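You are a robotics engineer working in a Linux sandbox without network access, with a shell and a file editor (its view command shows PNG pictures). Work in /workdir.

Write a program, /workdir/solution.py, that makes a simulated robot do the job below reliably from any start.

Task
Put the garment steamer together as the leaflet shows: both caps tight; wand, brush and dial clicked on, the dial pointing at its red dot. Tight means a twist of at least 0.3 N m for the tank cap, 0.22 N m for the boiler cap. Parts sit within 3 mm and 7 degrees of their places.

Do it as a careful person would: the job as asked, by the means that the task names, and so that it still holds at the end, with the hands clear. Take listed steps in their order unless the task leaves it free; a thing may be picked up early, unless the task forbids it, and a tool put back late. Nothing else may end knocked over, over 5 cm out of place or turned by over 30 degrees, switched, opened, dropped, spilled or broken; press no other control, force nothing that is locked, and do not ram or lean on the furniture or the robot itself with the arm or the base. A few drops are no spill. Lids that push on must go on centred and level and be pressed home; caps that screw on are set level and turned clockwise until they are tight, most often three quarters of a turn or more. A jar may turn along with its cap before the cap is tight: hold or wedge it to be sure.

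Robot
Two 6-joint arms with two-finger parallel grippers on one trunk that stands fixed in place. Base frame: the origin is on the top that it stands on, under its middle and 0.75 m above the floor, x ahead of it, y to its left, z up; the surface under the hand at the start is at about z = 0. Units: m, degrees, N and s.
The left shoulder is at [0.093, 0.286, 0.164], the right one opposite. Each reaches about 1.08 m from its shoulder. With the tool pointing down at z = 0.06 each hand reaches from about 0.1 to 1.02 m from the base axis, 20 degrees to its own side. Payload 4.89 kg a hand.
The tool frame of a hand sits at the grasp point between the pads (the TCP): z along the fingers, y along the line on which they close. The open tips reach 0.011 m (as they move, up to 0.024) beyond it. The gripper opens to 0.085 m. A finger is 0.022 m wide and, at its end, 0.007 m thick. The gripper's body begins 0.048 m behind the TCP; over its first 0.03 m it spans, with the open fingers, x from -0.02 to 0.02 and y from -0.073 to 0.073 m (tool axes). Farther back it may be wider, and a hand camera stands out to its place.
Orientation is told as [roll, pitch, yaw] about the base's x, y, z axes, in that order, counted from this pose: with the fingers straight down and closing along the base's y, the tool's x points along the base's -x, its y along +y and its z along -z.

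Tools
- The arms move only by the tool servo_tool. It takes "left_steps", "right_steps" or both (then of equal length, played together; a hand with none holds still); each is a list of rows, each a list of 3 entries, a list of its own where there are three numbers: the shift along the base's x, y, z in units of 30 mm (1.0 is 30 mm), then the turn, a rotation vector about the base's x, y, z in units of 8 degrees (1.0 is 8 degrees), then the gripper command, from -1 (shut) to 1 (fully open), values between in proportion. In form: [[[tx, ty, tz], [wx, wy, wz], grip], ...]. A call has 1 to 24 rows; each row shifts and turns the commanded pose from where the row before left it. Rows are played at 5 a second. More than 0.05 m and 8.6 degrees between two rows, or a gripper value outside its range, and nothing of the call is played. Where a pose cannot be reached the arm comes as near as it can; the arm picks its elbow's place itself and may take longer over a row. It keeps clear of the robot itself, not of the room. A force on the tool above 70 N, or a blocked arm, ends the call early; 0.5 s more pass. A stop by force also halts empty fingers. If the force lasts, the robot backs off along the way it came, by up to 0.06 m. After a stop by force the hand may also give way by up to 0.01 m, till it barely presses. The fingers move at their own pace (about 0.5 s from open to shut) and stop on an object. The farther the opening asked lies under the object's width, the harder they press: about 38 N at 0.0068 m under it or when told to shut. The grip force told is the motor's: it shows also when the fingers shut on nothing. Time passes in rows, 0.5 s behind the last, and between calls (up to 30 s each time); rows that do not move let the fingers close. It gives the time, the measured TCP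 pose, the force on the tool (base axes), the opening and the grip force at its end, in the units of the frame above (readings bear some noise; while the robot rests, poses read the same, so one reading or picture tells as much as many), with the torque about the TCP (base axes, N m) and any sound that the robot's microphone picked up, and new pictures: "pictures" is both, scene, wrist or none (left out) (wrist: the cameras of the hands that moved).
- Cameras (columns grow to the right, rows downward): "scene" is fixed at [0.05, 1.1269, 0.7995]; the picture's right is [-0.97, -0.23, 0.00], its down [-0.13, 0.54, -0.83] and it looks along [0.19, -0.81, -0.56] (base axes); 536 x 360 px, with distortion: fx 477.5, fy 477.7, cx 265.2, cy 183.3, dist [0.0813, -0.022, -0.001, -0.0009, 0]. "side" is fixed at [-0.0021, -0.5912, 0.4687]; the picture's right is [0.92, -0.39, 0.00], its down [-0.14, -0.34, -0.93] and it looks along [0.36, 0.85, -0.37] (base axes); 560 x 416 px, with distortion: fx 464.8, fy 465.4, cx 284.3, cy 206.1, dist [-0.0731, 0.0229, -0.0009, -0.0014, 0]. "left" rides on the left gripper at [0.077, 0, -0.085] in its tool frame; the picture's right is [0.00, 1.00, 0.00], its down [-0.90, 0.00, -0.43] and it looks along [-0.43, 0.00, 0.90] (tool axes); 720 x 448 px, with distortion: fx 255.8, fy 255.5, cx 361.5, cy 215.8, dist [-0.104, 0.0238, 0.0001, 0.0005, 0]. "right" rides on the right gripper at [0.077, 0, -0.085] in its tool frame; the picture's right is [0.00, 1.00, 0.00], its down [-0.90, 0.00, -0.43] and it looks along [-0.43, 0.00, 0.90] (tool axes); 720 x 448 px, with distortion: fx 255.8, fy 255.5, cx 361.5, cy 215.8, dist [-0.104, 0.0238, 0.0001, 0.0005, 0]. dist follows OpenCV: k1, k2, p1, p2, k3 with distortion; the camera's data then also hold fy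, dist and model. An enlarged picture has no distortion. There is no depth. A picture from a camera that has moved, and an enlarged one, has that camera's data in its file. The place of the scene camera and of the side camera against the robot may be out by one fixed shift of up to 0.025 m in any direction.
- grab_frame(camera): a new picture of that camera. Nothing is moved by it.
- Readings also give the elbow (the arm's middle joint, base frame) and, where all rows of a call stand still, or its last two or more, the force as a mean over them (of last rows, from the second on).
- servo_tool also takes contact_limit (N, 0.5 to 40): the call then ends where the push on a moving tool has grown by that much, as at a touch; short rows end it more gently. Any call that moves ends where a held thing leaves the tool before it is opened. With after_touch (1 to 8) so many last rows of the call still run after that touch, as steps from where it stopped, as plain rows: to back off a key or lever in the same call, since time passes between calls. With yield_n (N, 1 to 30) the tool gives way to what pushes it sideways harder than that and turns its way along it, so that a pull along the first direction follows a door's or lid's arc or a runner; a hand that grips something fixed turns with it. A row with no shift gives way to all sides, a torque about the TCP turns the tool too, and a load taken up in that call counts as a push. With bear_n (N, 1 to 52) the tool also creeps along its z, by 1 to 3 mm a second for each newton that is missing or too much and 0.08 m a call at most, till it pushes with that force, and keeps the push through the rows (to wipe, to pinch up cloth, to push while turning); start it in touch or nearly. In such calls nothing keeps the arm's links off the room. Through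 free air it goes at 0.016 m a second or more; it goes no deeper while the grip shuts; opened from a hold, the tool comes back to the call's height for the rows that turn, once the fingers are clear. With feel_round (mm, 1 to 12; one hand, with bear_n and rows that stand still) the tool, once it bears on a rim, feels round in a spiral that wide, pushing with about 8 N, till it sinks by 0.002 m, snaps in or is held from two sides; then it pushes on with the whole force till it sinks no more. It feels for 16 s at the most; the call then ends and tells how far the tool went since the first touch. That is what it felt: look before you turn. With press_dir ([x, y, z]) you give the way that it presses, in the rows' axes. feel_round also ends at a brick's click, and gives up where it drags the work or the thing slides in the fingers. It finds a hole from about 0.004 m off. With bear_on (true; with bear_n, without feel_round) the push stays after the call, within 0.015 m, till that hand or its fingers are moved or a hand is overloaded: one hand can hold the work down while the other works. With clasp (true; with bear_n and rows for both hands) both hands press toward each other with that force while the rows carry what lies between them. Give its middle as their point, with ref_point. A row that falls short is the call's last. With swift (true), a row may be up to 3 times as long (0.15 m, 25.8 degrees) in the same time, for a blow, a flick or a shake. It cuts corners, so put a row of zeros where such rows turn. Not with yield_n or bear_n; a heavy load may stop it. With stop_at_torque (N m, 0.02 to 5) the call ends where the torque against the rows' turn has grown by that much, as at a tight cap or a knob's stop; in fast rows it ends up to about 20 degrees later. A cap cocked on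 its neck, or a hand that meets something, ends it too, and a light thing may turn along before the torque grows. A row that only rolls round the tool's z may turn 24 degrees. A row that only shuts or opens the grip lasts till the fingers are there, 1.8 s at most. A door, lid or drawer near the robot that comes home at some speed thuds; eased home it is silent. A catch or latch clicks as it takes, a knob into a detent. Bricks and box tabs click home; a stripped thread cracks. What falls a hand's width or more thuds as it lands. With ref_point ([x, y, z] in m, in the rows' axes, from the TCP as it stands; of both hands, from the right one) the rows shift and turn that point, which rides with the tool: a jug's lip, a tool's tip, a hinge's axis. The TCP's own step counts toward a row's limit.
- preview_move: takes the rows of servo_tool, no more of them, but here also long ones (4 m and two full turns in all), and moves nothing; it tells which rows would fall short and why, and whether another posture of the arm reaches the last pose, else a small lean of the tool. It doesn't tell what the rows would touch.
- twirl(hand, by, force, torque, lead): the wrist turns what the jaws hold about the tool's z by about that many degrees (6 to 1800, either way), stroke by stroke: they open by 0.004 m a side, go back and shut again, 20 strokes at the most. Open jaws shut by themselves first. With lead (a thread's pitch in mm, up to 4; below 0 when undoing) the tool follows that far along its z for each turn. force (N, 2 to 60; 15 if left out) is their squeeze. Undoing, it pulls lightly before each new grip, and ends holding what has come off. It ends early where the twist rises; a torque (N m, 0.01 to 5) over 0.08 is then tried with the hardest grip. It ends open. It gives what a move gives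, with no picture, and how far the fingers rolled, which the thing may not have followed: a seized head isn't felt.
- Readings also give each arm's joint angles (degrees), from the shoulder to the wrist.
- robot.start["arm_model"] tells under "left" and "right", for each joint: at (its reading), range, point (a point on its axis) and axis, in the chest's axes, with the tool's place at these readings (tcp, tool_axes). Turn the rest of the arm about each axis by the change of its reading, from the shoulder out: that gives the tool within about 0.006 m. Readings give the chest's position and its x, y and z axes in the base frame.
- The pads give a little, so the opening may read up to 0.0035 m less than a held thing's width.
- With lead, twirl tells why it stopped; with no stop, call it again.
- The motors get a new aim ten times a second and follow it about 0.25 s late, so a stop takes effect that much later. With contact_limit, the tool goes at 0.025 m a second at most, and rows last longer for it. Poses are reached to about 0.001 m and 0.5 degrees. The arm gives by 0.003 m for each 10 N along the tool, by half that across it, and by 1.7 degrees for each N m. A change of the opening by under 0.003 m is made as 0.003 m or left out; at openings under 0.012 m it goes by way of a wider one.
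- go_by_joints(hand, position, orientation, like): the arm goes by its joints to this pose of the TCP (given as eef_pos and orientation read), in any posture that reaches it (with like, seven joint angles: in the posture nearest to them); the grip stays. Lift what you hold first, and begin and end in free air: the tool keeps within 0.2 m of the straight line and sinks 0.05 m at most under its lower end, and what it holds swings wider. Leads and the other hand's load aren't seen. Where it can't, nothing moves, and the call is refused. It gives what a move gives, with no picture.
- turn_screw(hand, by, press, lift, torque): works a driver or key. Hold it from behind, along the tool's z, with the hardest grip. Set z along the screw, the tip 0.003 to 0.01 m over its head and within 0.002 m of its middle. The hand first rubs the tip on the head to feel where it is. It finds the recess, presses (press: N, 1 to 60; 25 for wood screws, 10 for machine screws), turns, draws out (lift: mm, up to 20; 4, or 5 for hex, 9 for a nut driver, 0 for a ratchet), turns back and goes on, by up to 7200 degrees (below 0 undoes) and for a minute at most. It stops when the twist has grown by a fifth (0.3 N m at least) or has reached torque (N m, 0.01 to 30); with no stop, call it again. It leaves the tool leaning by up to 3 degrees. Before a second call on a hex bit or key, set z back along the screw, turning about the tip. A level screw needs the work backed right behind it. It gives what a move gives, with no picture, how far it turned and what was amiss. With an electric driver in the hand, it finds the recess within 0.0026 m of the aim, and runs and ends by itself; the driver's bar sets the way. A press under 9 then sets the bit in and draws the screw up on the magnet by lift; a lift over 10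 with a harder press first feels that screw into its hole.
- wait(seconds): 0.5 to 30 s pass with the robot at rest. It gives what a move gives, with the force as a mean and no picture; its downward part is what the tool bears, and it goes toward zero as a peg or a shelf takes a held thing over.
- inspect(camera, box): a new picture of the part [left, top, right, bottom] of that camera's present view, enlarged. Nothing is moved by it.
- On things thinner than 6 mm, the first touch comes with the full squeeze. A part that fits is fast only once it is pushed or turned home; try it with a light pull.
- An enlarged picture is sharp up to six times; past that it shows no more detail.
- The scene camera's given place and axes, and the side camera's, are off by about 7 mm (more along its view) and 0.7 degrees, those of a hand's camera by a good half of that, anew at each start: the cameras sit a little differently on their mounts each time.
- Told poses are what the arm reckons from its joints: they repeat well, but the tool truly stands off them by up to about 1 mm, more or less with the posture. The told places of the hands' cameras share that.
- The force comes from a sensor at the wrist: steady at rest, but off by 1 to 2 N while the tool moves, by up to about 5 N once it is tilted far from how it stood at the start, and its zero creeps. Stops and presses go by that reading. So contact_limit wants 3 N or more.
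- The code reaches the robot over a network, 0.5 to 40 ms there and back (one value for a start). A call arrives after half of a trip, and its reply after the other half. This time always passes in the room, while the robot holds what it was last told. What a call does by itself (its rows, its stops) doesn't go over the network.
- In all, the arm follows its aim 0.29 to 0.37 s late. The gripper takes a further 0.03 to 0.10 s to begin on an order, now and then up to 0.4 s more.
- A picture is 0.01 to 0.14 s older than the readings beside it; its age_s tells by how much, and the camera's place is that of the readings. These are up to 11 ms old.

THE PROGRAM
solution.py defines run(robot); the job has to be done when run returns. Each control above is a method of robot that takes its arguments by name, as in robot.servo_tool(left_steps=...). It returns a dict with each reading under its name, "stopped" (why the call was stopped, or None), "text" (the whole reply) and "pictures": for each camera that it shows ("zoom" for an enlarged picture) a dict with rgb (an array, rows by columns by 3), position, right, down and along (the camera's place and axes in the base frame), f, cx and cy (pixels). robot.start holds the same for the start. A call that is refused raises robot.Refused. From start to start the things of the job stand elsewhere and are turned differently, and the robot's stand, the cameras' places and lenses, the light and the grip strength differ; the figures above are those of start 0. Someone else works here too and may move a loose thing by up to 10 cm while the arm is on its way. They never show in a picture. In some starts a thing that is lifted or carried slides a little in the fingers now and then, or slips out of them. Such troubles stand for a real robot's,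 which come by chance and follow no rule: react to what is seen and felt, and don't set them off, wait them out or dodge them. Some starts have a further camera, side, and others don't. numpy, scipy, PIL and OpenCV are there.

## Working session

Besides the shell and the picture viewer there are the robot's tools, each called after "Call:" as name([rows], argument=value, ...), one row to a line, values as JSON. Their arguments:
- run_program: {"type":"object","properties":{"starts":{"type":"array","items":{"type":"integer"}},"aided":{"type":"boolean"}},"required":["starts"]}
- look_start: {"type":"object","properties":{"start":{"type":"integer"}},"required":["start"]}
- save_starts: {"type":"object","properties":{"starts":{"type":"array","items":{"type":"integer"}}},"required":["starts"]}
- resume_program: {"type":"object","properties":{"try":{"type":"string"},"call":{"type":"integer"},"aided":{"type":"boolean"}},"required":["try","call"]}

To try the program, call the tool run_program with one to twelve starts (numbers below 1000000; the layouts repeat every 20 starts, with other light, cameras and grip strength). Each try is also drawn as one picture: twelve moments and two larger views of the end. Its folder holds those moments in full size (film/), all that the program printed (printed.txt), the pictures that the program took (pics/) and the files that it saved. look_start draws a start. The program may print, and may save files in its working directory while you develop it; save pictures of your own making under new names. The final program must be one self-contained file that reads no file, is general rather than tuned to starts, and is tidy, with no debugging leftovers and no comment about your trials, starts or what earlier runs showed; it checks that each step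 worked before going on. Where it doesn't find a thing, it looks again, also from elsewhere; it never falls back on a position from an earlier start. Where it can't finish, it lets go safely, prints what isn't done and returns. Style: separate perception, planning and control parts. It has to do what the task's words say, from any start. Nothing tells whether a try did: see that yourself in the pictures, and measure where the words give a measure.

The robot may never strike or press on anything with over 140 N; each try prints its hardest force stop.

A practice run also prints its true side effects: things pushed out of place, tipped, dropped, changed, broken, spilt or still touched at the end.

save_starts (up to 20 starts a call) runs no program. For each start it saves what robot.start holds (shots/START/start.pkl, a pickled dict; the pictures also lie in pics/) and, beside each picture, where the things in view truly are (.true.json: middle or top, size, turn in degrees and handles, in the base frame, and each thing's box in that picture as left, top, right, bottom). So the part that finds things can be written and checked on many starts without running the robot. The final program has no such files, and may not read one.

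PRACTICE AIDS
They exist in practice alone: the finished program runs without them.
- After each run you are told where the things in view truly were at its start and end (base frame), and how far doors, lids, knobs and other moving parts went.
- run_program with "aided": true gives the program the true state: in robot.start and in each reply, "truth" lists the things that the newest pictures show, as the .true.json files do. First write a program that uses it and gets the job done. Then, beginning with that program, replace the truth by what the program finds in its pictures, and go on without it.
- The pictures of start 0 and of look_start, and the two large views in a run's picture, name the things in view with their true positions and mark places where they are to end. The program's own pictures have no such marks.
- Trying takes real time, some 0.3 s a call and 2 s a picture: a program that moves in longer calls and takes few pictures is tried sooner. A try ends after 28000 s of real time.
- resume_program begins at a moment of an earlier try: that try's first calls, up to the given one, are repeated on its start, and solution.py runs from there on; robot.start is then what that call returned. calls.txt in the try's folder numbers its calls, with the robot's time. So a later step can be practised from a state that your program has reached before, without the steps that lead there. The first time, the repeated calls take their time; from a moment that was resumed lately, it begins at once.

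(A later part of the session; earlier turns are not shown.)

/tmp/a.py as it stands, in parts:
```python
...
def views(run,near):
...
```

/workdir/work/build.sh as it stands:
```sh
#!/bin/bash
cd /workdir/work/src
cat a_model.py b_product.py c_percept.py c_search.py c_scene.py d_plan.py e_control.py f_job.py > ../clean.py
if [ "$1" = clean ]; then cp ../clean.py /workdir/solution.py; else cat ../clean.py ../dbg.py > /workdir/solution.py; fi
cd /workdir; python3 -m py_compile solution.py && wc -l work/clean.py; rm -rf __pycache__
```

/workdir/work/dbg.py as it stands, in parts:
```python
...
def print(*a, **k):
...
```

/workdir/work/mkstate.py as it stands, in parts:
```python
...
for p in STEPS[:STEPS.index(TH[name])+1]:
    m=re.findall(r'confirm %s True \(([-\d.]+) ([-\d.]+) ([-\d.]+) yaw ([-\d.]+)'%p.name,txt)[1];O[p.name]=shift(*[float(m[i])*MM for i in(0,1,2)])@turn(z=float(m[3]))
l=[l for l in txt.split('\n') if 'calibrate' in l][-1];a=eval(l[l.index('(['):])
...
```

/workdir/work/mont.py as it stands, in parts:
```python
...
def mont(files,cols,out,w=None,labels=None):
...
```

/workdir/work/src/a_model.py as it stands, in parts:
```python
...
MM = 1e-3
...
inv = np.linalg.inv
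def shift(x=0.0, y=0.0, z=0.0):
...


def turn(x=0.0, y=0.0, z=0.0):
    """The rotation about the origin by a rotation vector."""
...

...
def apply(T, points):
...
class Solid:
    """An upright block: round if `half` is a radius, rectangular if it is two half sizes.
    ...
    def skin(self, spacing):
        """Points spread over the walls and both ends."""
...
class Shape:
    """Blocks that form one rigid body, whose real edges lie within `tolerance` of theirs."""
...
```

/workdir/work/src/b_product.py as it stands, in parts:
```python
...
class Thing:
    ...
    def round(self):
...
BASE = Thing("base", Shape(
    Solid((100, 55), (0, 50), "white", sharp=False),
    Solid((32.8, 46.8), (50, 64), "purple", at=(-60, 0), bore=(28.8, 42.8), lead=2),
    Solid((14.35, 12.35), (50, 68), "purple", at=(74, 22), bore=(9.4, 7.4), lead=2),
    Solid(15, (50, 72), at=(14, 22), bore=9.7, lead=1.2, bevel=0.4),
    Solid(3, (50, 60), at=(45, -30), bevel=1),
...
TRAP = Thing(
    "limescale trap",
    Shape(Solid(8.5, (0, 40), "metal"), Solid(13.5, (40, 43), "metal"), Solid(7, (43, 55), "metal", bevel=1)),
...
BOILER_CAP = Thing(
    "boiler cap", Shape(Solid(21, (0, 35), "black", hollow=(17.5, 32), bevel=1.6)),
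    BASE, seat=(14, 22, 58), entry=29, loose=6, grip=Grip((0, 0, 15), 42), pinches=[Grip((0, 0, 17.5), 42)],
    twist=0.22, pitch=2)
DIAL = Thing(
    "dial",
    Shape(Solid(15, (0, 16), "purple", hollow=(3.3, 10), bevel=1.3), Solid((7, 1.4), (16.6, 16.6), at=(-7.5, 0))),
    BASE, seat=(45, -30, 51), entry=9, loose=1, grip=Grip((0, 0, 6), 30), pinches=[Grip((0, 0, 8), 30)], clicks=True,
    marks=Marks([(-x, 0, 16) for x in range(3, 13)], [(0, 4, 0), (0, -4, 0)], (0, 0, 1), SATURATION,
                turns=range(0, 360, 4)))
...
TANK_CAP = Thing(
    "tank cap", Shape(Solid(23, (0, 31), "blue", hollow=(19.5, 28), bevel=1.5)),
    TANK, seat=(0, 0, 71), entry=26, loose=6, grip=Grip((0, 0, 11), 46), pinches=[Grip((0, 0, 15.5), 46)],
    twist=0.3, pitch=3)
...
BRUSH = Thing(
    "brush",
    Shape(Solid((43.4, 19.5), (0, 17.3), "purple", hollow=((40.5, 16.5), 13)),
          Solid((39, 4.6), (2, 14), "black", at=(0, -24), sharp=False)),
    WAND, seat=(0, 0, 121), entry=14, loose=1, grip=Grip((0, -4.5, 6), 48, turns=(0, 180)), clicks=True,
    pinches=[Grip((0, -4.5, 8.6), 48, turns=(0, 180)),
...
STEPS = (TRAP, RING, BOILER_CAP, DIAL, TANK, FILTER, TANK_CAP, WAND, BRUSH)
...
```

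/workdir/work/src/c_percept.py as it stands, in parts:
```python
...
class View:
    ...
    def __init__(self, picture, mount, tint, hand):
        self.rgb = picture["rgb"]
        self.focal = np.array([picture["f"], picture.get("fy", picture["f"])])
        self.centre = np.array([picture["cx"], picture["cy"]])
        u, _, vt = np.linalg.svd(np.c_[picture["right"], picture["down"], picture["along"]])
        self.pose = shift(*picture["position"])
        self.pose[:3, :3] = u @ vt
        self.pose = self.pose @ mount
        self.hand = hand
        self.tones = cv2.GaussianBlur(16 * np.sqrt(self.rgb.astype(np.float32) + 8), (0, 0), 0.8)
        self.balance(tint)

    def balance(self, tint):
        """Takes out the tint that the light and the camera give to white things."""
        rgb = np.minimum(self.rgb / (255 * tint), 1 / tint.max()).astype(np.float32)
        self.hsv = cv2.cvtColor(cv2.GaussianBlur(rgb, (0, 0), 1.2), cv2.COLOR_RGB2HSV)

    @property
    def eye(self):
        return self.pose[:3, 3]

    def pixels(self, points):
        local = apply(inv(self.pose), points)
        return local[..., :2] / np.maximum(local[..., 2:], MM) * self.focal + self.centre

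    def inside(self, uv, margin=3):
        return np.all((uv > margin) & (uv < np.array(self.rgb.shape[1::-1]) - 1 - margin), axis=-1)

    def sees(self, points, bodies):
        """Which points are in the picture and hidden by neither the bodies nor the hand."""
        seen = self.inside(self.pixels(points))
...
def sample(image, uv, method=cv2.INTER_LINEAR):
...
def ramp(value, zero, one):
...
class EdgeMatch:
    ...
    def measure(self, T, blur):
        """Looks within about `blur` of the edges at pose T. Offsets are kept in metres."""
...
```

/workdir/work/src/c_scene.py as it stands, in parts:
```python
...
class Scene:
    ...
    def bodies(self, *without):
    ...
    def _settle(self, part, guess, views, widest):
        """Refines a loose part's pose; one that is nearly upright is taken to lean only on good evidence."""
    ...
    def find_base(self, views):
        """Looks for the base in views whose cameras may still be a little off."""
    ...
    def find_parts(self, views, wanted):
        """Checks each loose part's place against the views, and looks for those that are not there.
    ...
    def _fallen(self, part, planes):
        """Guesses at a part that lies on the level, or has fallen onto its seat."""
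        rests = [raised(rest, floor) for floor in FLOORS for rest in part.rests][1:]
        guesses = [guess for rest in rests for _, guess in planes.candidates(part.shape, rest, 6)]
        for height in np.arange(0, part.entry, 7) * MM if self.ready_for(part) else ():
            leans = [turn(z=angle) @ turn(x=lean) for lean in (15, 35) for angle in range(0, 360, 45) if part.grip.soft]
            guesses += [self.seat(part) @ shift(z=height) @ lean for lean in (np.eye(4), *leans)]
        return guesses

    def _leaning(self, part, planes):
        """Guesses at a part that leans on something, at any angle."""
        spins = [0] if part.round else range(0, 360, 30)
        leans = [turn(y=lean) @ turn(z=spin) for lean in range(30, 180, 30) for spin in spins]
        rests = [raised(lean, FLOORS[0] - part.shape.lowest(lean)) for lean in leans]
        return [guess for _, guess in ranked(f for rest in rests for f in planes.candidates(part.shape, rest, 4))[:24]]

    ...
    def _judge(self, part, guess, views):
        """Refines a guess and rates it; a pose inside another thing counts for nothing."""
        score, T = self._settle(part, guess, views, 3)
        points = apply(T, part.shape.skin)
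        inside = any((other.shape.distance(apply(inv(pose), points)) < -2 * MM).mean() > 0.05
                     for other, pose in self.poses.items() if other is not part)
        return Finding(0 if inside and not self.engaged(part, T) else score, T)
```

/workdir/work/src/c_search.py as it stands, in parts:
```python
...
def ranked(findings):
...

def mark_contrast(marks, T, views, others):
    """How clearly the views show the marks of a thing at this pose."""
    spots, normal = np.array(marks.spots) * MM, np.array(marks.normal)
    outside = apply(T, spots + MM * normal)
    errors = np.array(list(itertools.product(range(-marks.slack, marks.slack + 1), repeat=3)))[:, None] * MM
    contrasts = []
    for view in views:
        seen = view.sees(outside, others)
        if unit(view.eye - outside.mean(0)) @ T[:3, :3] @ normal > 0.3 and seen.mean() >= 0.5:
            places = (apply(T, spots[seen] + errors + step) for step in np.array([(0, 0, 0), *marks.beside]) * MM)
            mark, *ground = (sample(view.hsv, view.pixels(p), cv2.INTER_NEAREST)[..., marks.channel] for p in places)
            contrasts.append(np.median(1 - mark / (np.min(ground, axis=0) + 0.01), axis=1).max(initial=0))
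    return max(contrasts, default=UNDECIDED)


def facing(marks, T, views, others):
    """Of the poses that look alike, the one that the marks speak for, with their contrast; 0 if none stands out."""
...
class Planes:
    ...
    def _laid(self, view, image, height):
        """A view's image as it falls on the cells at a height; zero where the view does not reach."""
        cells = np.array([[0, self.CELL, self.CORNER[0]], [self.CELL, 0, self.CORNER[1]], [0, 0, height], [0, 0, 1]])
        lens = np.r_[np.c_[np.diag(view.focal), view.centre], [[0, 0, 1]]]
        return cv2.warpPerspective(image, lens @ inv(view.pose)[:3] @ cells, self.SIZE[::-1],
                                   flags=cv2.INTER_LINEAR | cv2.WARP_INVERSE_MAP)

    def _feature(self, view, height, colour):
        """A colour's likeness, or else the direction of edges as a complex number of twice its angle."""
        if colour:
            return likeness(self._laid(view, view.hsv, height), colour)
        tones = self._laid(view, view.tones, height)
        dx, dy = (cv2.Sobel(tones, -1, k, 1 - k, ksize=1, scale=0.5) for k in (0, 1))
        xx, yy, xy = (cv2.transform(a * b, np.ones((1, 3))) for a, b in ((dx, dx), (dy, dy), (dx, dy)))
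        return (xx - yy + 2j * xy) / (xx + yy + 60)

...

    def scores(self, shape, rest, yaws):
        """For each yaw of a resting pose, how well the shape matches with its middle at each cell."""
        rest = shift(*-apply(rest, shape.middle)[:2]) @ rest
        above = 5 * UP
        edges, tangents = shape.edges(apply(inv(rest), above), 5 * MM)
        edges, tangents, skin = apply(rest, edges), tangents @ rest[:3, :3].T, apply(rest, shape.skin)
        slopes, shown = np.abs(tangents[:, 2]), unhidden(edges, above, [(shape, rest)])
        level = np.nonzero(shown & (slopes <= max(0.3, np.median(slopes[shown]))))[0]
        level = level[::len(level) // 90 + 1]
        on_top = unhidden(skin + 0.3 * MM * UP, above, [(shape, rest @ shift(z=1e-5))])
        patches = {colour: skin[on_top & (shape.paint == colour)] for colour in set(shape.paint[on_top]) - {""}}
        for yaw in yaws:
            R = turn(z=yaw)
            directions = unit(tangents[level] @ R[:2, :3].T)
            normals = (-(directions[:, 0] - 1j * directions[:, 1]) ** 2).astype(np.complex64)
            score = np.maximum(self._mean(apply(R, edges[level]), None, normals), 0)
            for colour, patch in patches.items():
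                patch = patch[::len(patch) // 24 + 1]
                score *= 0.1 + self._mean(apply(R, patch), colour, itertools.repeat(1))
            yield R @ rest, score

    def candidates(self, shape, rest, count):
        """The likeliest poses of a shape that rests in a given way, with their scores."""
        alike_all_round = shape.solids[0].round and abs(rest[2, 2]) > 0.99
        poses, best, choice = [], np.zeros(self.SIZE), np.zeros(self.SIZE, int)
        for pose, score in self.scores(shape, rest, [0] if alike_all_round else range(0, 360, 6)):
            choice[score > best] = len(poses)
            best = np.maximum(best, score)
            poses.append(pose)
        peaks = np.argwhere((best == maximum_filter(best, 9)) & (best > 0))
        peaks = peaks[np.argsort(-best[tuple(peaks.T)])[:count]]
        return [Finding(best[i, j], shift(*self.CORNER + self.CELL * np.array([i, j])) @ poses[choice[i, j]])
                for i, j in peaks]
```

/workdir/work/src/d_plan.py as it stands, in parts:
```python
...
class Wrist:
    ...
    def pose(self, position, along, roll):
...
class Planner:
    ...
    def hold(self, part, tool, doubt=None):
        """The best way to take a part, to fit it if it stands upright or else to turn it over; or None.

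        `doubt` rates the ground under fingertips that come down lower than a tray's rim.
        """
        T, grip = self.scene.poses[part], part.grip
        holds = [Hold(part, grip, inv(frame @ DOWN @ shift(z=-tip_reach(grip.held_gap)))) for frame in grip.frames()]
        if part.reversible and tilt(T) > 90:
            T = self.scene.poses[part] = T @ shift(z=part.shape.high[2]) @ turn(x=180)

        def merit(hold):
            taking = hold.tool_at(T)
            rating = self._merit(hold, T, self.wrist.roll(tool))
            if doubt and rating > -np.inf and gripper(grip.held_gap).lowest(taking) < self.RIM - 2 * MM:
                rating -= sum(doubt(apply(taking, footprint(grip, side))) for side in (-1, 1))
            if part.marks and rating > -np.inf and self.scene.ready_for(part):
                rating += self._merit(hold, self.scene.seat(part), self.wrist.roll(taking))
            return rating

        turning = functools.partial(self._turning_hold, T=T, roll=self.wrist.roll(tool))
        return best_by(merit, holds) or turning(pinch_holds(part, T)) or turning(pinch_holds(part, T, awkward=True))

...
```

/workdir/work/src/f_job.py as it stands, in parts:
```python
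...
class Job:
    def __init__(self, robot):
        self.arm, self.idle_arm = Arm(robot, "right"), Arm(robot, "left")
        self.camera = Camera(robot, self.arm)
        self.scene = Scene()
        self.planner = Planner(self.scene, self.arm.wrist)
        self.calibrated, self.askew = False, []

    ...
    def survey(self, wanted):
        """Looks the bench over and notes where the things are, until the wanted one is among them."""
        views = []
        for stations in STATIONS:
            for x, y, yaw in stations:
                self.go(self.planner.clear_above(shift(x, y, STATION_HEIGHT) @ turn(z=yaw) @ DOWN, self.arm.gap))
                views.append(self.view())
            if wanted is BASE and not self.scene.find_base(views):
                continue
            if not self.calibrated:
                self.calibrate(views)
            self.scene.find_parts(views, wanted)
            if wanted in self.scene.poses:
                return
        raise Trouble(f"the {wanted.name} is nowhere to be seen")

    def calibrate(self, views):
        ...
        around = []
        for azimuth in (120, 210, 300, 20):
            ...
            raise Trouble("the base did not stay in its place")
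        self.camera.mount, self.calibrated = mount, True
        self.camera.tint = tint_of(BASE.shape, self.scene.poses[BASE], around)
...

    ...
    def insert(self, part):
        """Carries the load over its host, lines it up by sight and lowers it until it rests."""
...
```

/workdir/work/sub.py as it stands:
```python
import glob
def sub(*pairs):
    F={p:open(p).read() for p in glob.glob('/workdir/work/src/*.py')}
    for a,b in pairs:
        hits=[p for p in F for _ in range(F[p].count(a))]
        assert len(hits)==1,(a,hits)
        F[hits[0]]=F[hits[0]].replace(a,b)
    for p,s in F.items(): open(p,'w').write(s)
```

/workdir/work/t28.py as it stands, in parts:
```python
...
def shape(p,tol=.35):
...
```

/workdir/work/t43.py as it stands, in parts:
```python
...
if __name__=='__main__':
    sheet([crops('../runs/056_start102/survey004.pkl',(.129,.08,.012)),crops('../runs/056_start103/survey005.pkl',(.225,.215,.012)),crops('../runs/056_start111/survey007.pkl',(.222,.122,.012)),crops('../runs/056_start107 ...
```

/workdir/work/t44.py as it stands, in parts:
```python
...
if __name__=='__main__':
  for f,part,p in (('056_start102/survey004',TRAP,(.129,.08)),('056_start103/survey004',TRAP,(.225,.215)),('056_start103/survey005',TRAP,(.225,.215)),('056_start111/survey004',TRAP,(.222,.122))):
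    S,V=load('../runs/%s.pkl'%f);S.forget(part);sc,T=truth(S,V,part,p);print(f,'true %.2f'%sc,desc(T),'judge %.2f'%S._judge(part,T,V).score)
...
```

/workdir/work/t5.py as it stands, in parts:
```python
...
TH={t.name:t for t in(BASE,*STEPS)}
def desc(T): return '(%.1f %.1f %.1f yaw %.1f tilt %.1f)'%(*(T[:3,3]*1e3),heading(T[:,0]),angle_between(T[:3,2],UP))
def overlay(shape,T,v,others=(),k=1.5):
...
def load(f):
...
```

View /tmp/m.png

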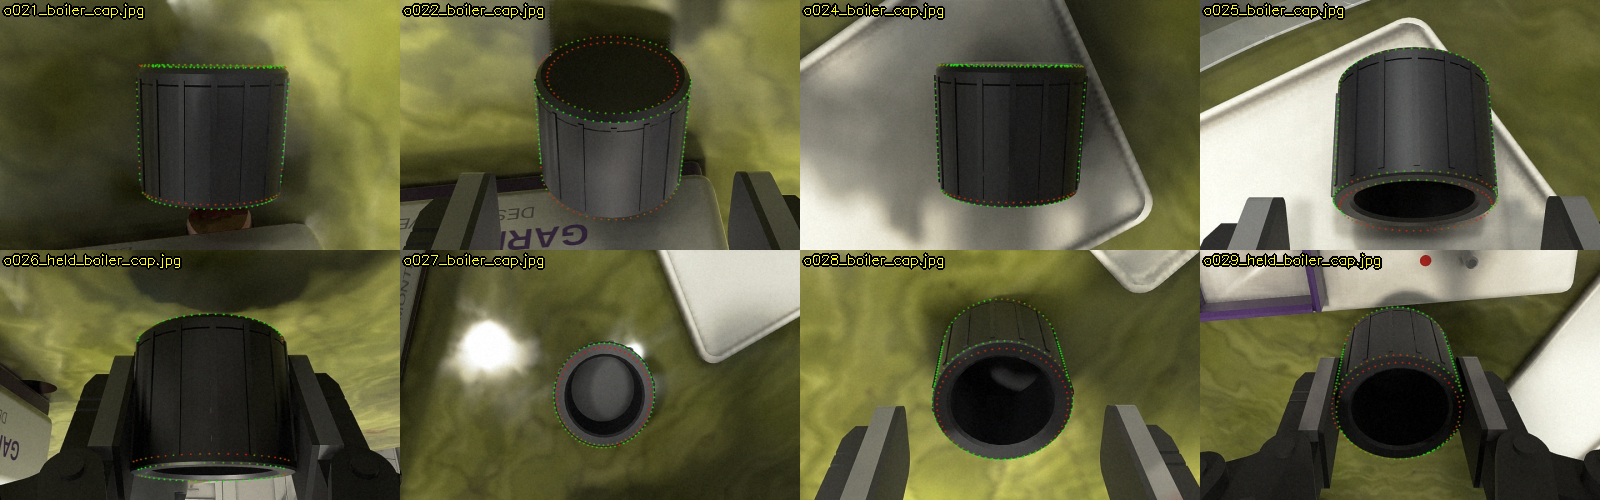

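```bash
cd /workdir/work; cat > t45.py <<'E'
import re,glob,os,pickle
def cases():
    out=[]
    for d in sorted(glob.glob('/workdir/runs/0[2-9]*_start*')):
        if not os.path.exists(d+'/log.txt') or not os.path.exists(d+'/survey001.pkl'): continue
        L=[l for l in open(d+'/log.txt') if '    . ' not in l];want=None;first=True
        for i,l in enumerate(L):
            m=re.search(r'>>> DROPPED (.*?) \(',l) or re.search(r'>>> (.*?): .*left the tool',l)
            if m: want=m[1]
            m=re.search(r' survey (\d+) ',l)
            if m and int(m[1])==1 and want: break
            if m and want:
                f=re.search(r'found %s (\(.*\)) ([\d.]+)'%want,''.join(L[i+1:i+4]))
                c=re.search(r'confirm %s (\w+) (\(.*?\)) (\[.*?\])'%want,''.join(L[i+1:i+8]))
                out.append((os.path.basename(d),int(m[1]),want,f and f[1],f and f[2],c and (c[1],c[3])));want=None
    return out
if __name__=='__main__':
    C=cases();print(len(C))
    for c in C: print(*c)
E
python3 t45.py | sed 's/limescale //; s/_start/_/; s/yaw //; s/tilt //' | cut -c1-100
```

```text
52
024_69 16 seal ring (314.6 136.5 65.9 14.8 39.2) 0.65 ('True', '[0.77]')
026_82 4 trap (245.0 327.2 3.8 0.0 0.0) 0.62 ('True', '[0.67]')
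029_101 4 trap (239.7 220.8 -0.2 -0.0 0.0) 0.64 ('True', '[0.89]')
029_101 72 brush (568.6 -90.8 1.4 -65.3 0.0) 0.7 ('True', '[0.89]')
029_102 12 seal ring (221.0 -78.4 4.3 -0.0 0.0) 0.79 ('True', '[0.83]')
029_102 31 dial (355.4 -71.6 19.4 -179.7 173.5) 0.36 ('False', '[0.28]')
029_103 4 trap None None None
029_104 12 seal ring (231.2 -38.6 5.2 0.1 0.0) 0.5 ('True', '[0.78]')
029_104 48 filter (334.4 284.7 4.1 0.0 0.0) 0.56 ('True', '[0.7]')
029_105 4 trap None None None
029_106 12 seal ring (219.5 60.6 -0.4 0.0 0.0) 0.72 ('True', '[0.84]')
029_106 48 filter (378.4 100.2 12.5 174.5 86.0) 0.74 ('True', '[0.78]')
034_109 4 trap (245.4 328.5 4.0 0.0 0.0) 0.68 ('True', '[0.71]')
034_115 4 trap (245.6 328.3 3.7 0.0 0.0) 0.64 ('True', '[0.68]')
036_108 42 dial (369.6 -124.0 1.5 -0.0 0.0) 0.63 ('False', '[0.13]')
036_112 18 seal ring (288.2 67.9 65.6 -72.8 35.0) 0.64 ('True', '[0.79]')
038_119 12 seal ring (221.4 -83.5 4.0 -0.0 0.0) 0.79 ('True', '[0.83]')
038_122 4 trap (242.4 22.1 58.1 -78.1 83.0) 0.56 ('True', '[0.68]')
038_125 61 wand None None None
038_126 37 water tank (416.4 299.7 3.1 -89.9 0.0) 0.6 ('True', '[0.75]')
039_119 4 trap (242.9 328.6 3.3 0.0 0.0) 0.64 ('True', '[0.68]')
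039_119 72 wand (391.0 -54.2 17.2 -85.6 73.0) 0.48 ('True', '[0.79]')
039_120 69 wand (348.0 0.8 18.7 -41.8 88.0) 0.45 ('True', '[0.7]')
039_121 42 water tank None None None
039_123 69 wand (404.2 -13.4 0.2 115.2 0.0) 0.71 ('True', '[0.91]')
039_124 69 wand (400.3 -38.0 12.8 -65.3 73.7) 0.58 ('True', '[0.76]')
039_127 69 wand (298.3 -9.3 14.7 121.6 88.0) 0.48 ('True', '[0.65]')
044_136 12 seal ring (216.4 -101.6 3.2 -0.0 0.0) 0.75 ('True', '[0.84]')
044_136 79 brush (212.9 -56.2 7.6 -40.2 6.7) 0.65 ('True', '[0.9]')
044_139 41 water tank (415.8 302.8 3.4 -90.0 0.0) 0.6 ('True', '[0.84]')
044_141 16 seal ring (305.4 125.4 65.8 10.3 25.6) 0.67 ('True', '[0.77]')
044_141 19 seal ring (305.1 126.4 67.6 -159.1 35.0) 0.66 ('True', '[0.74]')
044_141 26 seal ring (305.5 125.4 65.9 -149.0 27.8) 0.68 ('True', '[0.8]')
044_141 29 seal ring (306.8 126.1 67.3 95.1 35.0) 0.66 ('True', '[0.79]')
044_141 32 seal ring (304.3 126.5 67.1 -105.5 35.0) 0.58 ('True', '[0.76]')
049_131 22 seal ring (189.7 -9.8 63.9 -175.4 37.4) 0.68 ('True', '[0.72]')
049_134 12 seal ring (227.0 -90.5 3.6 -0.0 0.0) 0.78 ('True', '[0.82]')
049_142 4 trap (245.6 328.0 3.7 0.0 0.0) 0.68 ('True', '[0.72]')
051_150 41 water tank (412.9 299.1 3.7 -89.0 0.0) 0.64 ('True', '[0.86]')
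051_150 81 brush (463.7 64.8 0.5 176.1 0.0) 0.77 ('True', '[0.7]')
051_153 76 brush (279.1 -117.8 7.3 88.4 10.5) 0.67 ('True', '[0.76]')
056_101 4 trap (240.4 221.2 0.2 0.0 0.0) 0.64 ('True', '[0.88]')
056_101 73 wand (420.1 67.1 50.5 173.2 0.0) 0.72 ('True', '[0.98]')
056_102 4 trap (340.0 -107.4 10.4 89.5 83.0) 0.52 ('True', '[0.45]')
056_103 4 trap None None None
056_104 16 seal ring (329.9 103.8 64.6 -62.7 19.9) 0.66 ('True', '[0.77]')
056_104 36 dial (278.1 168.1 65.3 179.5 180.0) 0.6 ('True', '[0.73]')
056_105 4 trap (211.5 228.9 0.5 -0.0 0.0) 0.59 ('True', '[0.9]')
056_105 70 wand (356.7 -0.5 14.1 -71.4 84.1) 0.53 ('True', '[0.69]')
056_106 20 boiler cap (180.3 103.6 21.1 26.3 90.0) 0.5 ('True', '[0.71]')
056_107 29 dial (373.2 -100.2 19.3 180.0 175.6) 0.72 ('False', '[0.21]')
056_111 4 trap (442.8 -329.3 34.1 100.6 120.0) 0.4 ('False', '[0.19]')
```

```bash
cd /workdir/work; cat > t46.py <<'E'
from t5 import *
def proj(v): return np.r_[np.c_[np.diag(v.focal), v.centre], [[0, 0, 1]]] @ inv(v.pose)[:3]
def unlike(v,old,k=5):
    H=proj(old)[:,[0,1,3]]@inv(proj(v)[:,[0,1,3]])
    b=cv2.warpPerspective(old.tones,H,v.rgb.shape[1::-1],flags=cv2.INTER_LINEAR|cv2.WARP_INVERSE_MAP,borderValue=(-99,-99,-99))
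    w=np.ones((k,k));return np.maximum(v.tones-cv2.dilate(b,w),cv2.erode(b,w)-v.tones).max(2)
if __name__=='__main__':
    ims=[]
    for run,n,i in (('056_start103',4,0),('056_start111',4,3),('056_start107',29,3),('036_start108',42,2)):
        _,E=load('../runs/%s/survey001.pkl'%run);S,V=load('../runs/%s/survey%03d.pkl'%(run,n))
        v=V[i];a=unlike(v,E[i]);b=np.min([unlike(v,e) for e in E],0)
        g=lambda x:np.repeat((ramp(x,0,30)*255).astype(np.uint8)[...,None],3,2)
        ims+=[v.rgb[:,:,::-1],g(a),g(b)];print(np.percentile(a,[50,90,95]),np.linalg.norm(v.eye-E[i].eye))
    mont.mont(ims,3,'/tmp/m.png',500)
E
python3 t46.py
```

```text
[3.04969025 6.38475037 7.78337173] 0.0015377767880337553
[2.08112335 6.20830231 8.47741547] 0.0004649715166164063
[ 7.61885071 15.58540802 36.56776848] 0.0006569707323552219
[ 6.50170898 65.03200531 97.47924957] 0.0010520232313713318
```

View /tmp/m.png

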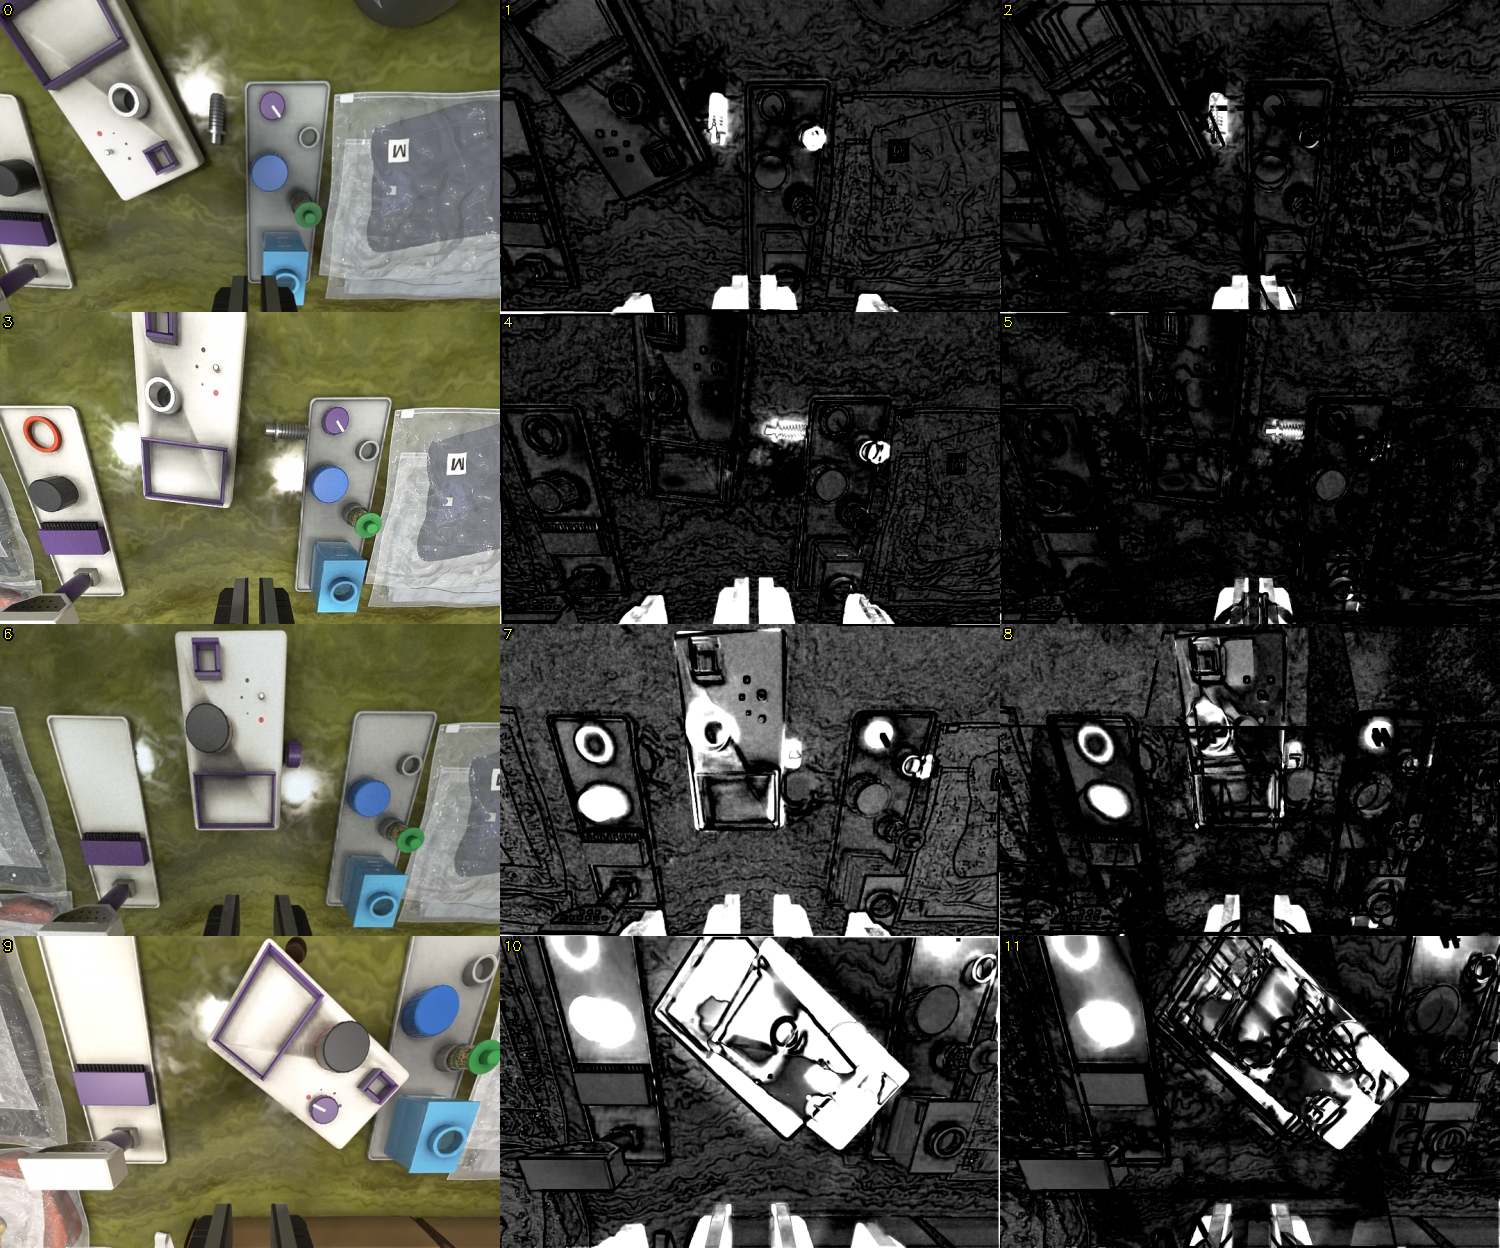

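```bash
cd /workdir/work; cat > t47.py <<'E'
from t5 import *
ims=[]
for f,part in (('056_start106/c027',BOILER_CAP),('056_start106/c028',BOILER_CAP),('056_start106/c025',BOILER_CAP),('056_start106/c022',BOILER_CAP),('056_start104/c037',DIAL)):
    S,V=load('../runs/%s.pkl'%f);T=S.poses[part];m=part.shape.middle*[0,0,1]
    a=S._settle(part,T,V,2);b=S._settle(part,T@shift(*m)@turn(x=180)@shift(*-m),V,2)
    print(f,'%.2f %.2f'%(a.score,b.score),desc(a.pose),desc(b.pose))
    P=(b if part is BOILER_CAP else a).pose;v=V[-1];im=overlay(part.shape,P,v,[],2);c=(v.pixels(apply(P,m[None]))[0]*2).astype(int);ims.append(cv2.getRectSubPix(im,(600,600),(int(c[0]),int(c[1]))))
mont.mont(ims,3,'/tmp/m.png',520)
E
python3 t47.py
```

```text
056_start106/c027 0.54 0.66 (201.0 -2.0 0.1 yaw 120.0 tilt 0.0) (200.9 -2.1 30.0 yaw 120.0 tilt 180.0)
056_start106/c028 0.62 0.57 (201.4 -1.9 0.7 yaw 120.0 tilt 0.0) (201.2 -1.8 33.4 yaw 119.9 tilt 180.0)
056_start106/c025 0.68 0.73 (207.4 -115.7 23.6 yaw 59.7 tilt 90.0) (224.8 -86.5 24.0 yaw -118.9 tilt 87.9)
056_start106/c022 0.63 0.77 (179.7 104.0 23.0 yaw 26.1 tilt 90.0) (211.0 119.5 21.1 yaw 26.2 tilt 90.0)
056_start104/c037 0.74 0.78 (278.4 168.2 64.3 yaw 179.5 tilt 180.0) (278.5 168.3 48.8 yaw 177.9 tilt 0.0)
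```

View /tmp/m.png

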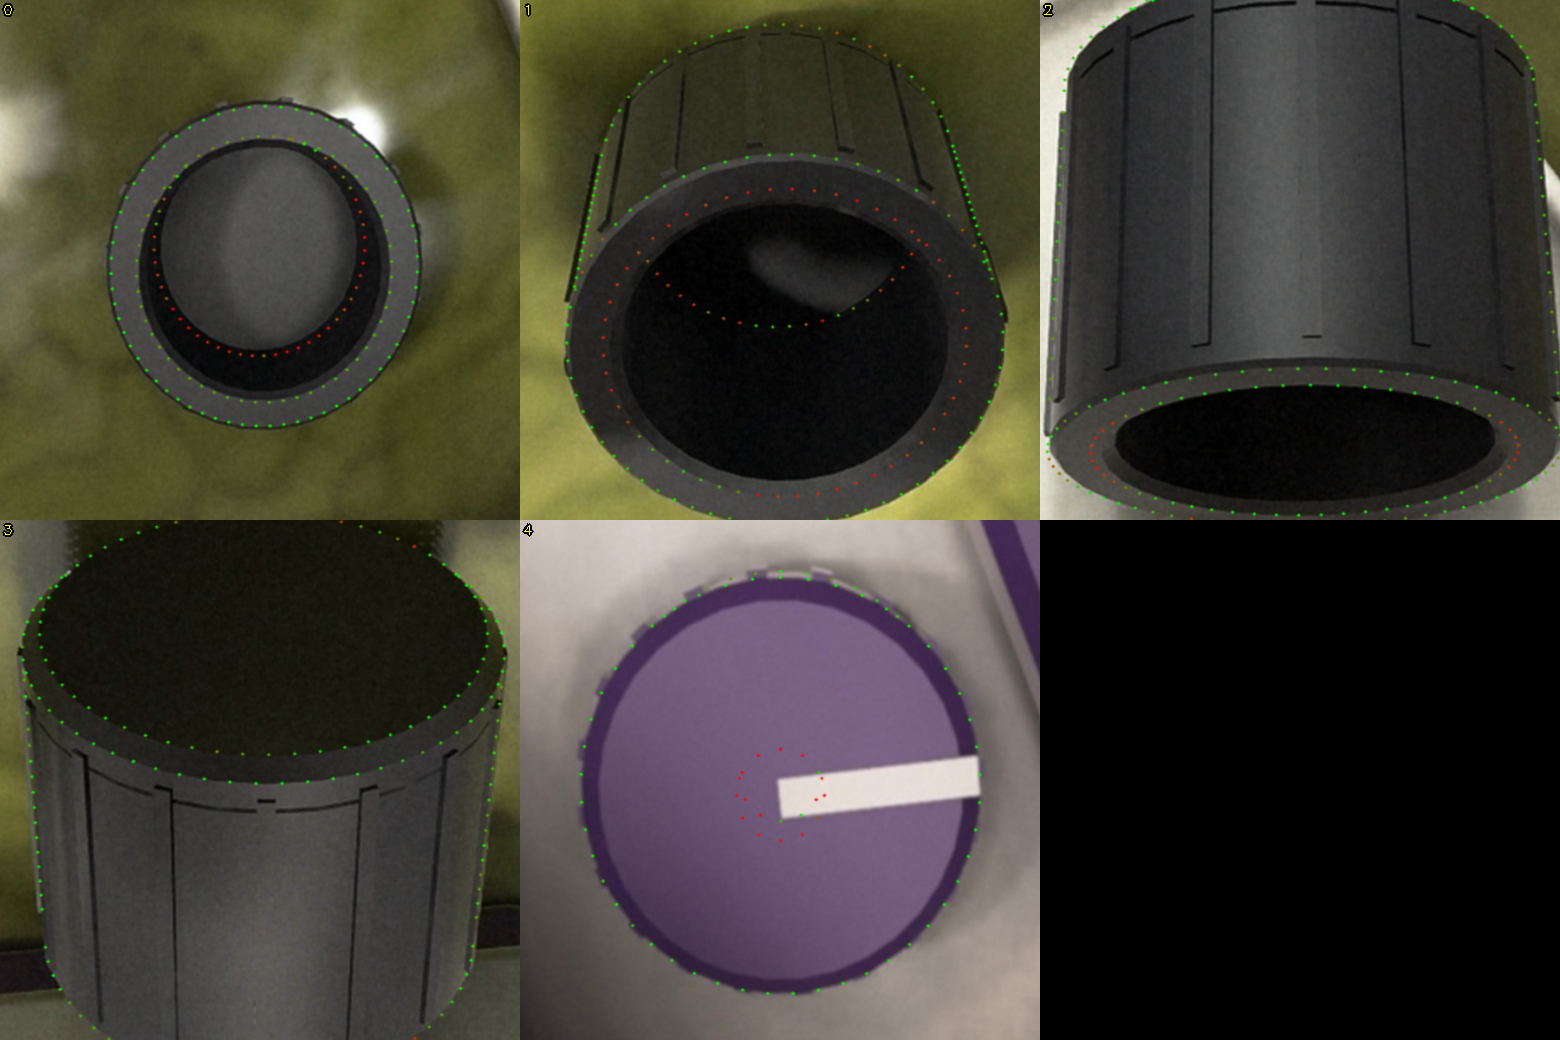

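```bash
cd /workdir/work; cp -r src src_v9b; cat > t48.py <<'E'
from t5 import *
for r,d in ((15.3,32),(15.6,32),(15.9,32),(16.2,32),(16.5,32),(15.6,30),(15.6,33)):
  sh=Shape(Solid(21,(0,35),"black",hollow=(r,d),bevel=1.6));o=[]
  for f in ('c027','c028','c025'):
    S,V=load('../runs/056_start106/%s.pkl'%f);T=S.poses[BOILER_CAP]@shift(z=.035)@turn(y=180)
    s,T=measure(sh,T,V,[],(3,3,3,0,0,3));o.append('%.2f z%.1f'%(s,T[2,3]*1e3))
  print(r,d,o)
E
python3 t48.py; grep -l "confirm tank cap.*tilt \(9\|8\|1[0-9]\)[0-9]\." ../runs/*/log.txt; grep -l "confirm dial True.*tilt \(9\|8\|1[0-9]\)[0-9]\." ../runs/*/log.txt;  grep -l "confirm boiler cap True.*tilt \(9\|8\|1[0-9]\)[0-9]\." ../runs/*/log.txt
```

```text
15.3 32 ['0.71 z35.2', '0.72 z34.5', '0.69 z24.9']
15.6 32 ['0.80 z34.1', '0.79 z34.1', '0.71 z24.8']
15.9 32 ['0.80 z32.6', '0.76 z33.6', '0.71 z24.8']
16.2 32 ['0.78 z32.0', '0.71 z33.8', '0.72 z24.8']
16.5 32 ['0.76 z34.6', '0.73 z34.6', '0.70 z24.8']
15.6 30 ['0.88 z34.1', '0.83 z34.1', '0.71 z24.8']
15.6 33 ['0.77 z34.1', '0.78 z34.2', '0.71 z24.8']
../runs/036_start108/log.txt
../runs/056_start104/log.txt
../runs/056_start107/log.txt
../runs/056_start106/log.txt
```

```bash
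cd /workdir/work; cat > /tmp/ed.py <<'E'
import sys; sys.path.insert(0,'/workdir/work')
from sub import sub
sub(
('hollow=(17.5, 32)','hollow=(15.5, 30)'),
('hollow=(19.5, 28)','hollow=(18.5, 27)'),
('''    @property
    def spins(self):''','''    @property
    def end_for_end(self):
        return shift(z=self.shape.solids[0].high) @ turn(y=180)

    @property
    def spins(self):'''),
('T = self.scene.poses[part] = T @ shift(z=part.shape.high[2]) @ turn(x=180)','T = self.scene.poses[part] = T @ part.end_for_end'),
('''        self.balance(tint)

    def balance''','''        self.novelty = np.ones(self.rgb.shape[:2], np.float32)
        self.balance(tint)

    def balance'''),
('''    @property
    def eye(self):
        return self.pose[:3, 3]
''','''    def compare(self, earlier):
        """Notes, from 0 to 1, where the bench looks as it did in none of the earlier views."""
        window, onto_bench = np.ones((5, 5)), inv(self.projection[:, [0, 1, 3]])
        for view in earlier:
            before = cv2.warpPerspective(view.tones, view.projection[:, [0, 1, 3]] @ onto_bench,
                                         self.rgb.shape[1::-1], flags=cv2.INTER_NEAREST | cv2.WARP_INVERSE_MAP)
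            shared = before[..., 0] > 0
            if shared.any():
                before *= np.median(self.tones[shared][::50] / before[shared][::50], axis=0)
                beyond = np.maximum(self.tones - cv2.dilate(before, window), cv2.erode(before, window) - self.tones)
                self.novelty = np.minimum(self.novelty, ramp(beyond.max(2), 5, 15))

    @property
    def eye(self):
        return self.pose[:3, 3]

    @property
    def projection(self):
        return np.r_[np.c_[np.diag(self.focal), self.centre], [[0, 0, 1]]] @ inv(self.pose)[:3]
'''),
('''        lens = np.r_[np.c_[np.diag(view.focal), view.centre], [[0, 0, 1]]]
        return cv2.warpPerspective(image, lens @ inv(view.pose)[:3] @ cells, self.SIZE[::-1],
''','''        return cv2.warpPerspective(image, view.projection @ cells, self.SIZE[::-1],
'''),
('''        """A colour's likeness, or else the direction of edges as a complex number of twice its angle."""
        if colour:
''','''        """A colour's likeness, the novelty, or else the direction of edges as a complex number of twice its angle."""
        if colour == "new":
            return self._laid(view, view.novelty, height)
        if colour:
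'''),
('''    def scores(self, shape, rest, yaws):
        """For each yaw of a resting pose, how well the shape matches with its middle at each cell."""
''','''    def scores(self, shape, rest, yaws, new):
        """For each yaw of a resting pose, how well the shape matches with its middle at each cell."""
'''),
('''        for yaw in yaws:
            R = turn(z=yaw)
''','''        if new:
            patches["new"] = skin[on_top]
        for yaw in yaws:
            R = turn(z=yaw)
'''),
('''    def candidates(self, shape, rest, count):
        """The likeliest poses of a shape that rests in a given way, with their scores."""''','''    def candidates(self, shape, rest, count, new=False):
        """The likeliest poses of a shape that rests in a given way, and may have to be `new` there, with scores."""'''),
('[0] if alike_all_round else range(0, 360, 6)):','[0] if alike_all_round else range(0, 360, 6), new):'),
('planes.candidates(part.shape, rest, 6)]','planes.candidates(part.shape, rest, 6, new=True)]'),
('''        return [guess for _, guess in ranked(f for rest in rests for f in planes.candidates(part.shape, rest, 4))[:24]]''',
'''        findings = ranked(found for rest in rests for found in planes.candidates(part.shape, rest, 4, new=True))
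        return [guess for _, guess in findings[:24]]'''),
('''        """Refines a guess and rates it; a pose inside another thing counts for nothing."""
        score, T = self._settle(part, guess, views, 3)
        points = apply(T, part.shape.skin)
''','''        """Refines a guess and rates it; a pose inside another thing counts for nothing.

        A part that has been carried away is doubted where the bench looks as it did before.
        """
        score, T = self._settle(part, guess, views, 3)
        points = apply(T, part.shape.skin)
        if part in self.origins and np.linalg.norm((T - self.origins[part])[:3, 3]) > 20 * MM:
            score *= 0.5 + 0.5 * ramp(novelty(points, views), 0.1, 0.35)
'''),
('''def mark_contrast(''','''def novelty(points, views):
    """How new the views look at the points, from 0 to 1."""
    pixels = [(view, view.pixels(points[::len(points) // 200 + 1])) for view in views]
    values = np.concatenate([sample(view.novelty, uv)[view.inside(uv)] for view, uv in pixels])
    return values.sum() / max(len(values), 1)


def mark_contrast('''),
('''                views.append(self.view())
            if wanted is BASE and not self.scene.find_base(views):
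                continue
            if not self.calibrated:
''','''                views.append(self.view())
                views[-1].compare(self.first_views)
            if wanted is BASE and not self.scene.find_base(views):
                continue
            if not self.first_views:
'''),
('self.calibrated, self.askew = False, []','self.first_views, self.askew = [], []'),
('self.camera.mount, self.calibrated = mount, True','self.camera.mount, self.first_views = mount, list(views)'),
)
E
python3 /tmp/ed.py; ./build.sh
cat > t49.py <<'E'
from t5 import *
from t45 import cases
import re
def setup(run,n,name):
    S,V=load('../runs/%s/survey%03d.pkl'%(run,n));S1,E=load('../runs/%s/survey001.pkl'%run);part=TH[name]
    txt=open('../runs/%s/log.txt'%run).read()
    for p in STEPS[:STEPS.index(part)+1]:
        m=re.search(r'confirm %s True \(([-\d.]+) ([-\d.]+) ([-\d.]+) yaw ([-\d.]+)'%p.name,txt);S.origins[p]=shift(*[float(m[i])*MM for i in(1,2,3)])@turn(z=float(m[4]))
    for v in V:v.compare(E)
    return S,V,part
if __name__=='__main__':
  k,K=int(sys.argv[1]),int(sys.argv[2])
  for run,n,name,old,sc,conf in cases()[k::K]:
    if len(sys.argv)>3 and not re.search(sys.argv[3],run+' '+name): continue
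    t=time.time();S,V,part=setup(run,n,name);S.find_parts(V,part);T=S.poses.get(part)
    same=T is not None and old and np.linalg.norm(np.array([float(x) for x in old[1:].split()[:3]])-T[:3,3]*1e3)<3
    print(run.replace('_start','_'),n,name[-6:],'same' if same else 'OLD %s NEW %s'%(old,T is not None and desc(T)),sc,T is not None and '%.2f nov %.2f'%(S._judge(part,T,V).score,novelty(apply(T,part.shape.skin),V)),'%.0fs'%(time.time()-t),flush=True)
E
export OMP_NUM_THREADS=1; (timeout 570 python3 t49.py 0 2 > /tmp/a.txt 2>&1 &); timeout 570 python3 t49.py 1 2 > /tmp/b.txt 2>&1; sort /tmp/a.txt /tmp/b.txt | sed 's/yaw //g; s/tilt //g'
```

```text
1832 work/clean.py
024_69 16 l ring same 0.65 0.65 nov 0.71 65s
026_82 4 e trap same 0.62 0.62 nov 0.00 28s
029_101 4 e trap same 0.64 0.64 nov 0.92 28s
029_101 72 brush same 0.7 0.64 nov 0.94 52s
029_102 12 l ring same 0.79 0.78 nov 0.61 64s
029_102 31 dial OLD (355.4 -71.6 19.4 -179.7 173.5) NEW (189.7 36.7 -0.4 -4.4 0.0) 0.36 0.54 nov 0.87 27s
029_103 4 e trap OLD None NEW (199.1 224.5 9.5 -5.2 83.0) None 0.60 nov 0.91 22s
029_104 12 l ring OLD (231.2 -38.6 5.2 0.1 0.0) NEW (231.5 -37.7 8.2 -0.1 14.2) 0.5 0.69 nov 0.80 68s
029_104 48 filter same 0.56 0.54 nov 0.82 36s
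029_105 4 e trap OLD None NEW (224.5 266.9 10.6 62.6 72.5) None 0.56 nov 0.64 29s
029_106 12 l ring same 0.72 0.72 nov 0.90 69s
029_106 48 filter same 0.74 0.72 nov 0.66 41s
034_109 4 e trap same 0.68 0.68 nov 0.01 30s
034_115 4 e trap same 0.64 0.65 nov 0.00 30s
036_108 42 dial OLD (369.6 -124.0 1.5 -0.0 0.0) NEW (382.2 161.3 70.5 179.7 180.0) 0.63 0.62 nov 0.60 34s
036_112 18 l ring same 0.64 0.63 nov 0.76 73s
038_119 12 l ring same 0.79 0.78 nov 0.00 70s
038_122 4 e trap same 0.56 0.55 nov 0.42 39s
038_125 61 wand OLD None NEW (402.3 -115.1 40.9 93.5 95.9) None 0.57 nov 0.54 78s
038_126 37 r tank same 0.6 0.63 nov 0.02 74s
039_119 4 e trap same 0.64 0.63 nov 0.00 30s
```

```bash
cd /workdir/work; export OMP_NUM_THREADS=1; sed -i 's/cases()\[k::K\]/cases()[k::K]/' t49.py; nohup python3 t49.py 21 1 '039_1(19 w|2)|044_13|049_131|051|056' > /tmp/a.txt 2>&1 &
sleep 3; cat > /tmp/ed.py <<'E'
import sys; sys.path.insert(0,'/workdir/work')
from sub import sub
sub(
('''    def confirm_host(self, host, views):''','''    def turned_out_reversed(self, part, view):
        """A hollow part looks much alike from both ends; notes and tells if a close view shows it the other way round."""
        findings = []
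        for guess in self.poses[part], self.poses[part] @ part.end_for_end:
            T = self._settle(part, guess, [view], 2).pose
            if part.marks:
                T = facing(part.marks, T, [view], self.bodies(part)).pose
            findings.append(self._settle(part, T, [view], 2))
        reverse = findings[1].score > findings[0].score + 0.08
        if reverse:
            self.poses[part] = findings[1].pose
        return reverse

    def confirm_host(self, host, views):'''))
E
python3 /tmp/ed.py; ./build.sh
cat > t50.py <<'E'
from t5 import *
import re,glob,random
def scores(S,part,view):
    out=[]
    for guess in S.poses[part], S.poses[part] @ part.end_for_end:
        T = S._settle(part, guess, [view], 2).pose
        if part.marks: T = facing(part.marks, T, [view], S.bodies(part)).pose
        out.append(S._settle(part, T, [view], 2).score)
    return out
for f,part in (('056_start106/c021',BOILER_CAP),('056_start106/c022',BOILER_CAP),('056_start106/c024',BOILER_CAP),('056_start106/c025',BOILER_CAP),('056_start106/c027',BOILER_CAP),('056_start106/c028',BOILER_CAP),('056_start104/c037',DIAL)):
    S,V=load('../runs/%s.pkl'%f);print(f,np.round(scores(S,part,V[-1]),2))
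for part in (BOILER_CAP,DIAL,TANK_CAP,BRUSH):
    o=[]
    for d in sorted(glob.glob('../runs/051_start*')):
        for n in re.findall(r'confirm %s True .*? o(\d+)'%part.name,open(d+'/log.txt').read())[:2]:
            S,V=load(d+'/c%03d.pkl'%int(n));a,b=scores(S,part,V[-1]);o.append('%.2f/%.2f'%(a,b))
    print(part.name,*o,flush=True)
E
python3 t50.py
```

```text
1845 work/clean.py
056_start106/c021 [0.7  0.77]
056_start106/c022 [0.62 0.81]
056_start106/c024 [0.76 0.79]
056_start106/c025 [0.64 0.74]
056_start106/c027 [0.52 0.86]
056_start106/c028 [0.69 0.8 ]
056_start104/c037 [0.74 0.9 ]
boiler cap 0.95/0.43 0.81/0.58 0.91/0.43 0.74/0.56 0.92/0.46 0.77/0.61 0.89/0.42 0.80/0.57 0.95/0.45 0.94/0.47 0.92/0.45 0.76/0.61 0.90/0.46 0.83/0.58 0.88/0.44 0.76/0.55 0.92/0.42 0.77/0.59 0.88/0.46 0.82/0.59 0.92/0.47 0.80/0.58 0.85/0.47 0.82/0.59
dial 0.88/0.71 0.77/0.66 0.83/0.66 0.71/0.62 0.84/0.65 0.71/0.65 0.80/0.62 0.70/0.64 0.83/0.68 0.75/0.70 0.83/0.64 0.72/0.70 0.81/0.65 0.75/0.71 0.82/0.62 0.73/0.61 0.85/0.65 0.72/0.61 0.84/0.65 0.72/0.64 0.85/0.67 0.74/0.67 0.84/0.64 0.71/0.69
tank cap 0.90/0.28 0.78/0.53 0.92/0.35 0.84/0.55 0.91/0.40 0.85/0.58 0.90/0.36 0.86/0.55 0.91/0.38 0.83/0.54 0.86/0.40 0.76/0.54 0.88/0.40 0.74/0.52 0.86/0.28 0.80/0.52 0.91/0.37 0.75/0.51 0.89/0.25 0.78/0.52 0.92/0.43 0.84/0.55 0.88/0.42 0.79/0.56
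brush 0.89/0.37 0.84/0.38 0.90/0.45 0.89/0.41 0.94/0.40 0.86/0.40 0.93/0.38 0.84/0.39 0.95/0.44 0.74/0.30 0.86/0.45 0.76/0.37 0.88/0.38 0.82/0.29 0.88/0.40 0.81/0.38 0.88/0.34 0.90/0.36 0.89/0.35 0.81/0.38 0.88/0.37 0.83/0.40 0.89/0.32 0.75/0.37
```

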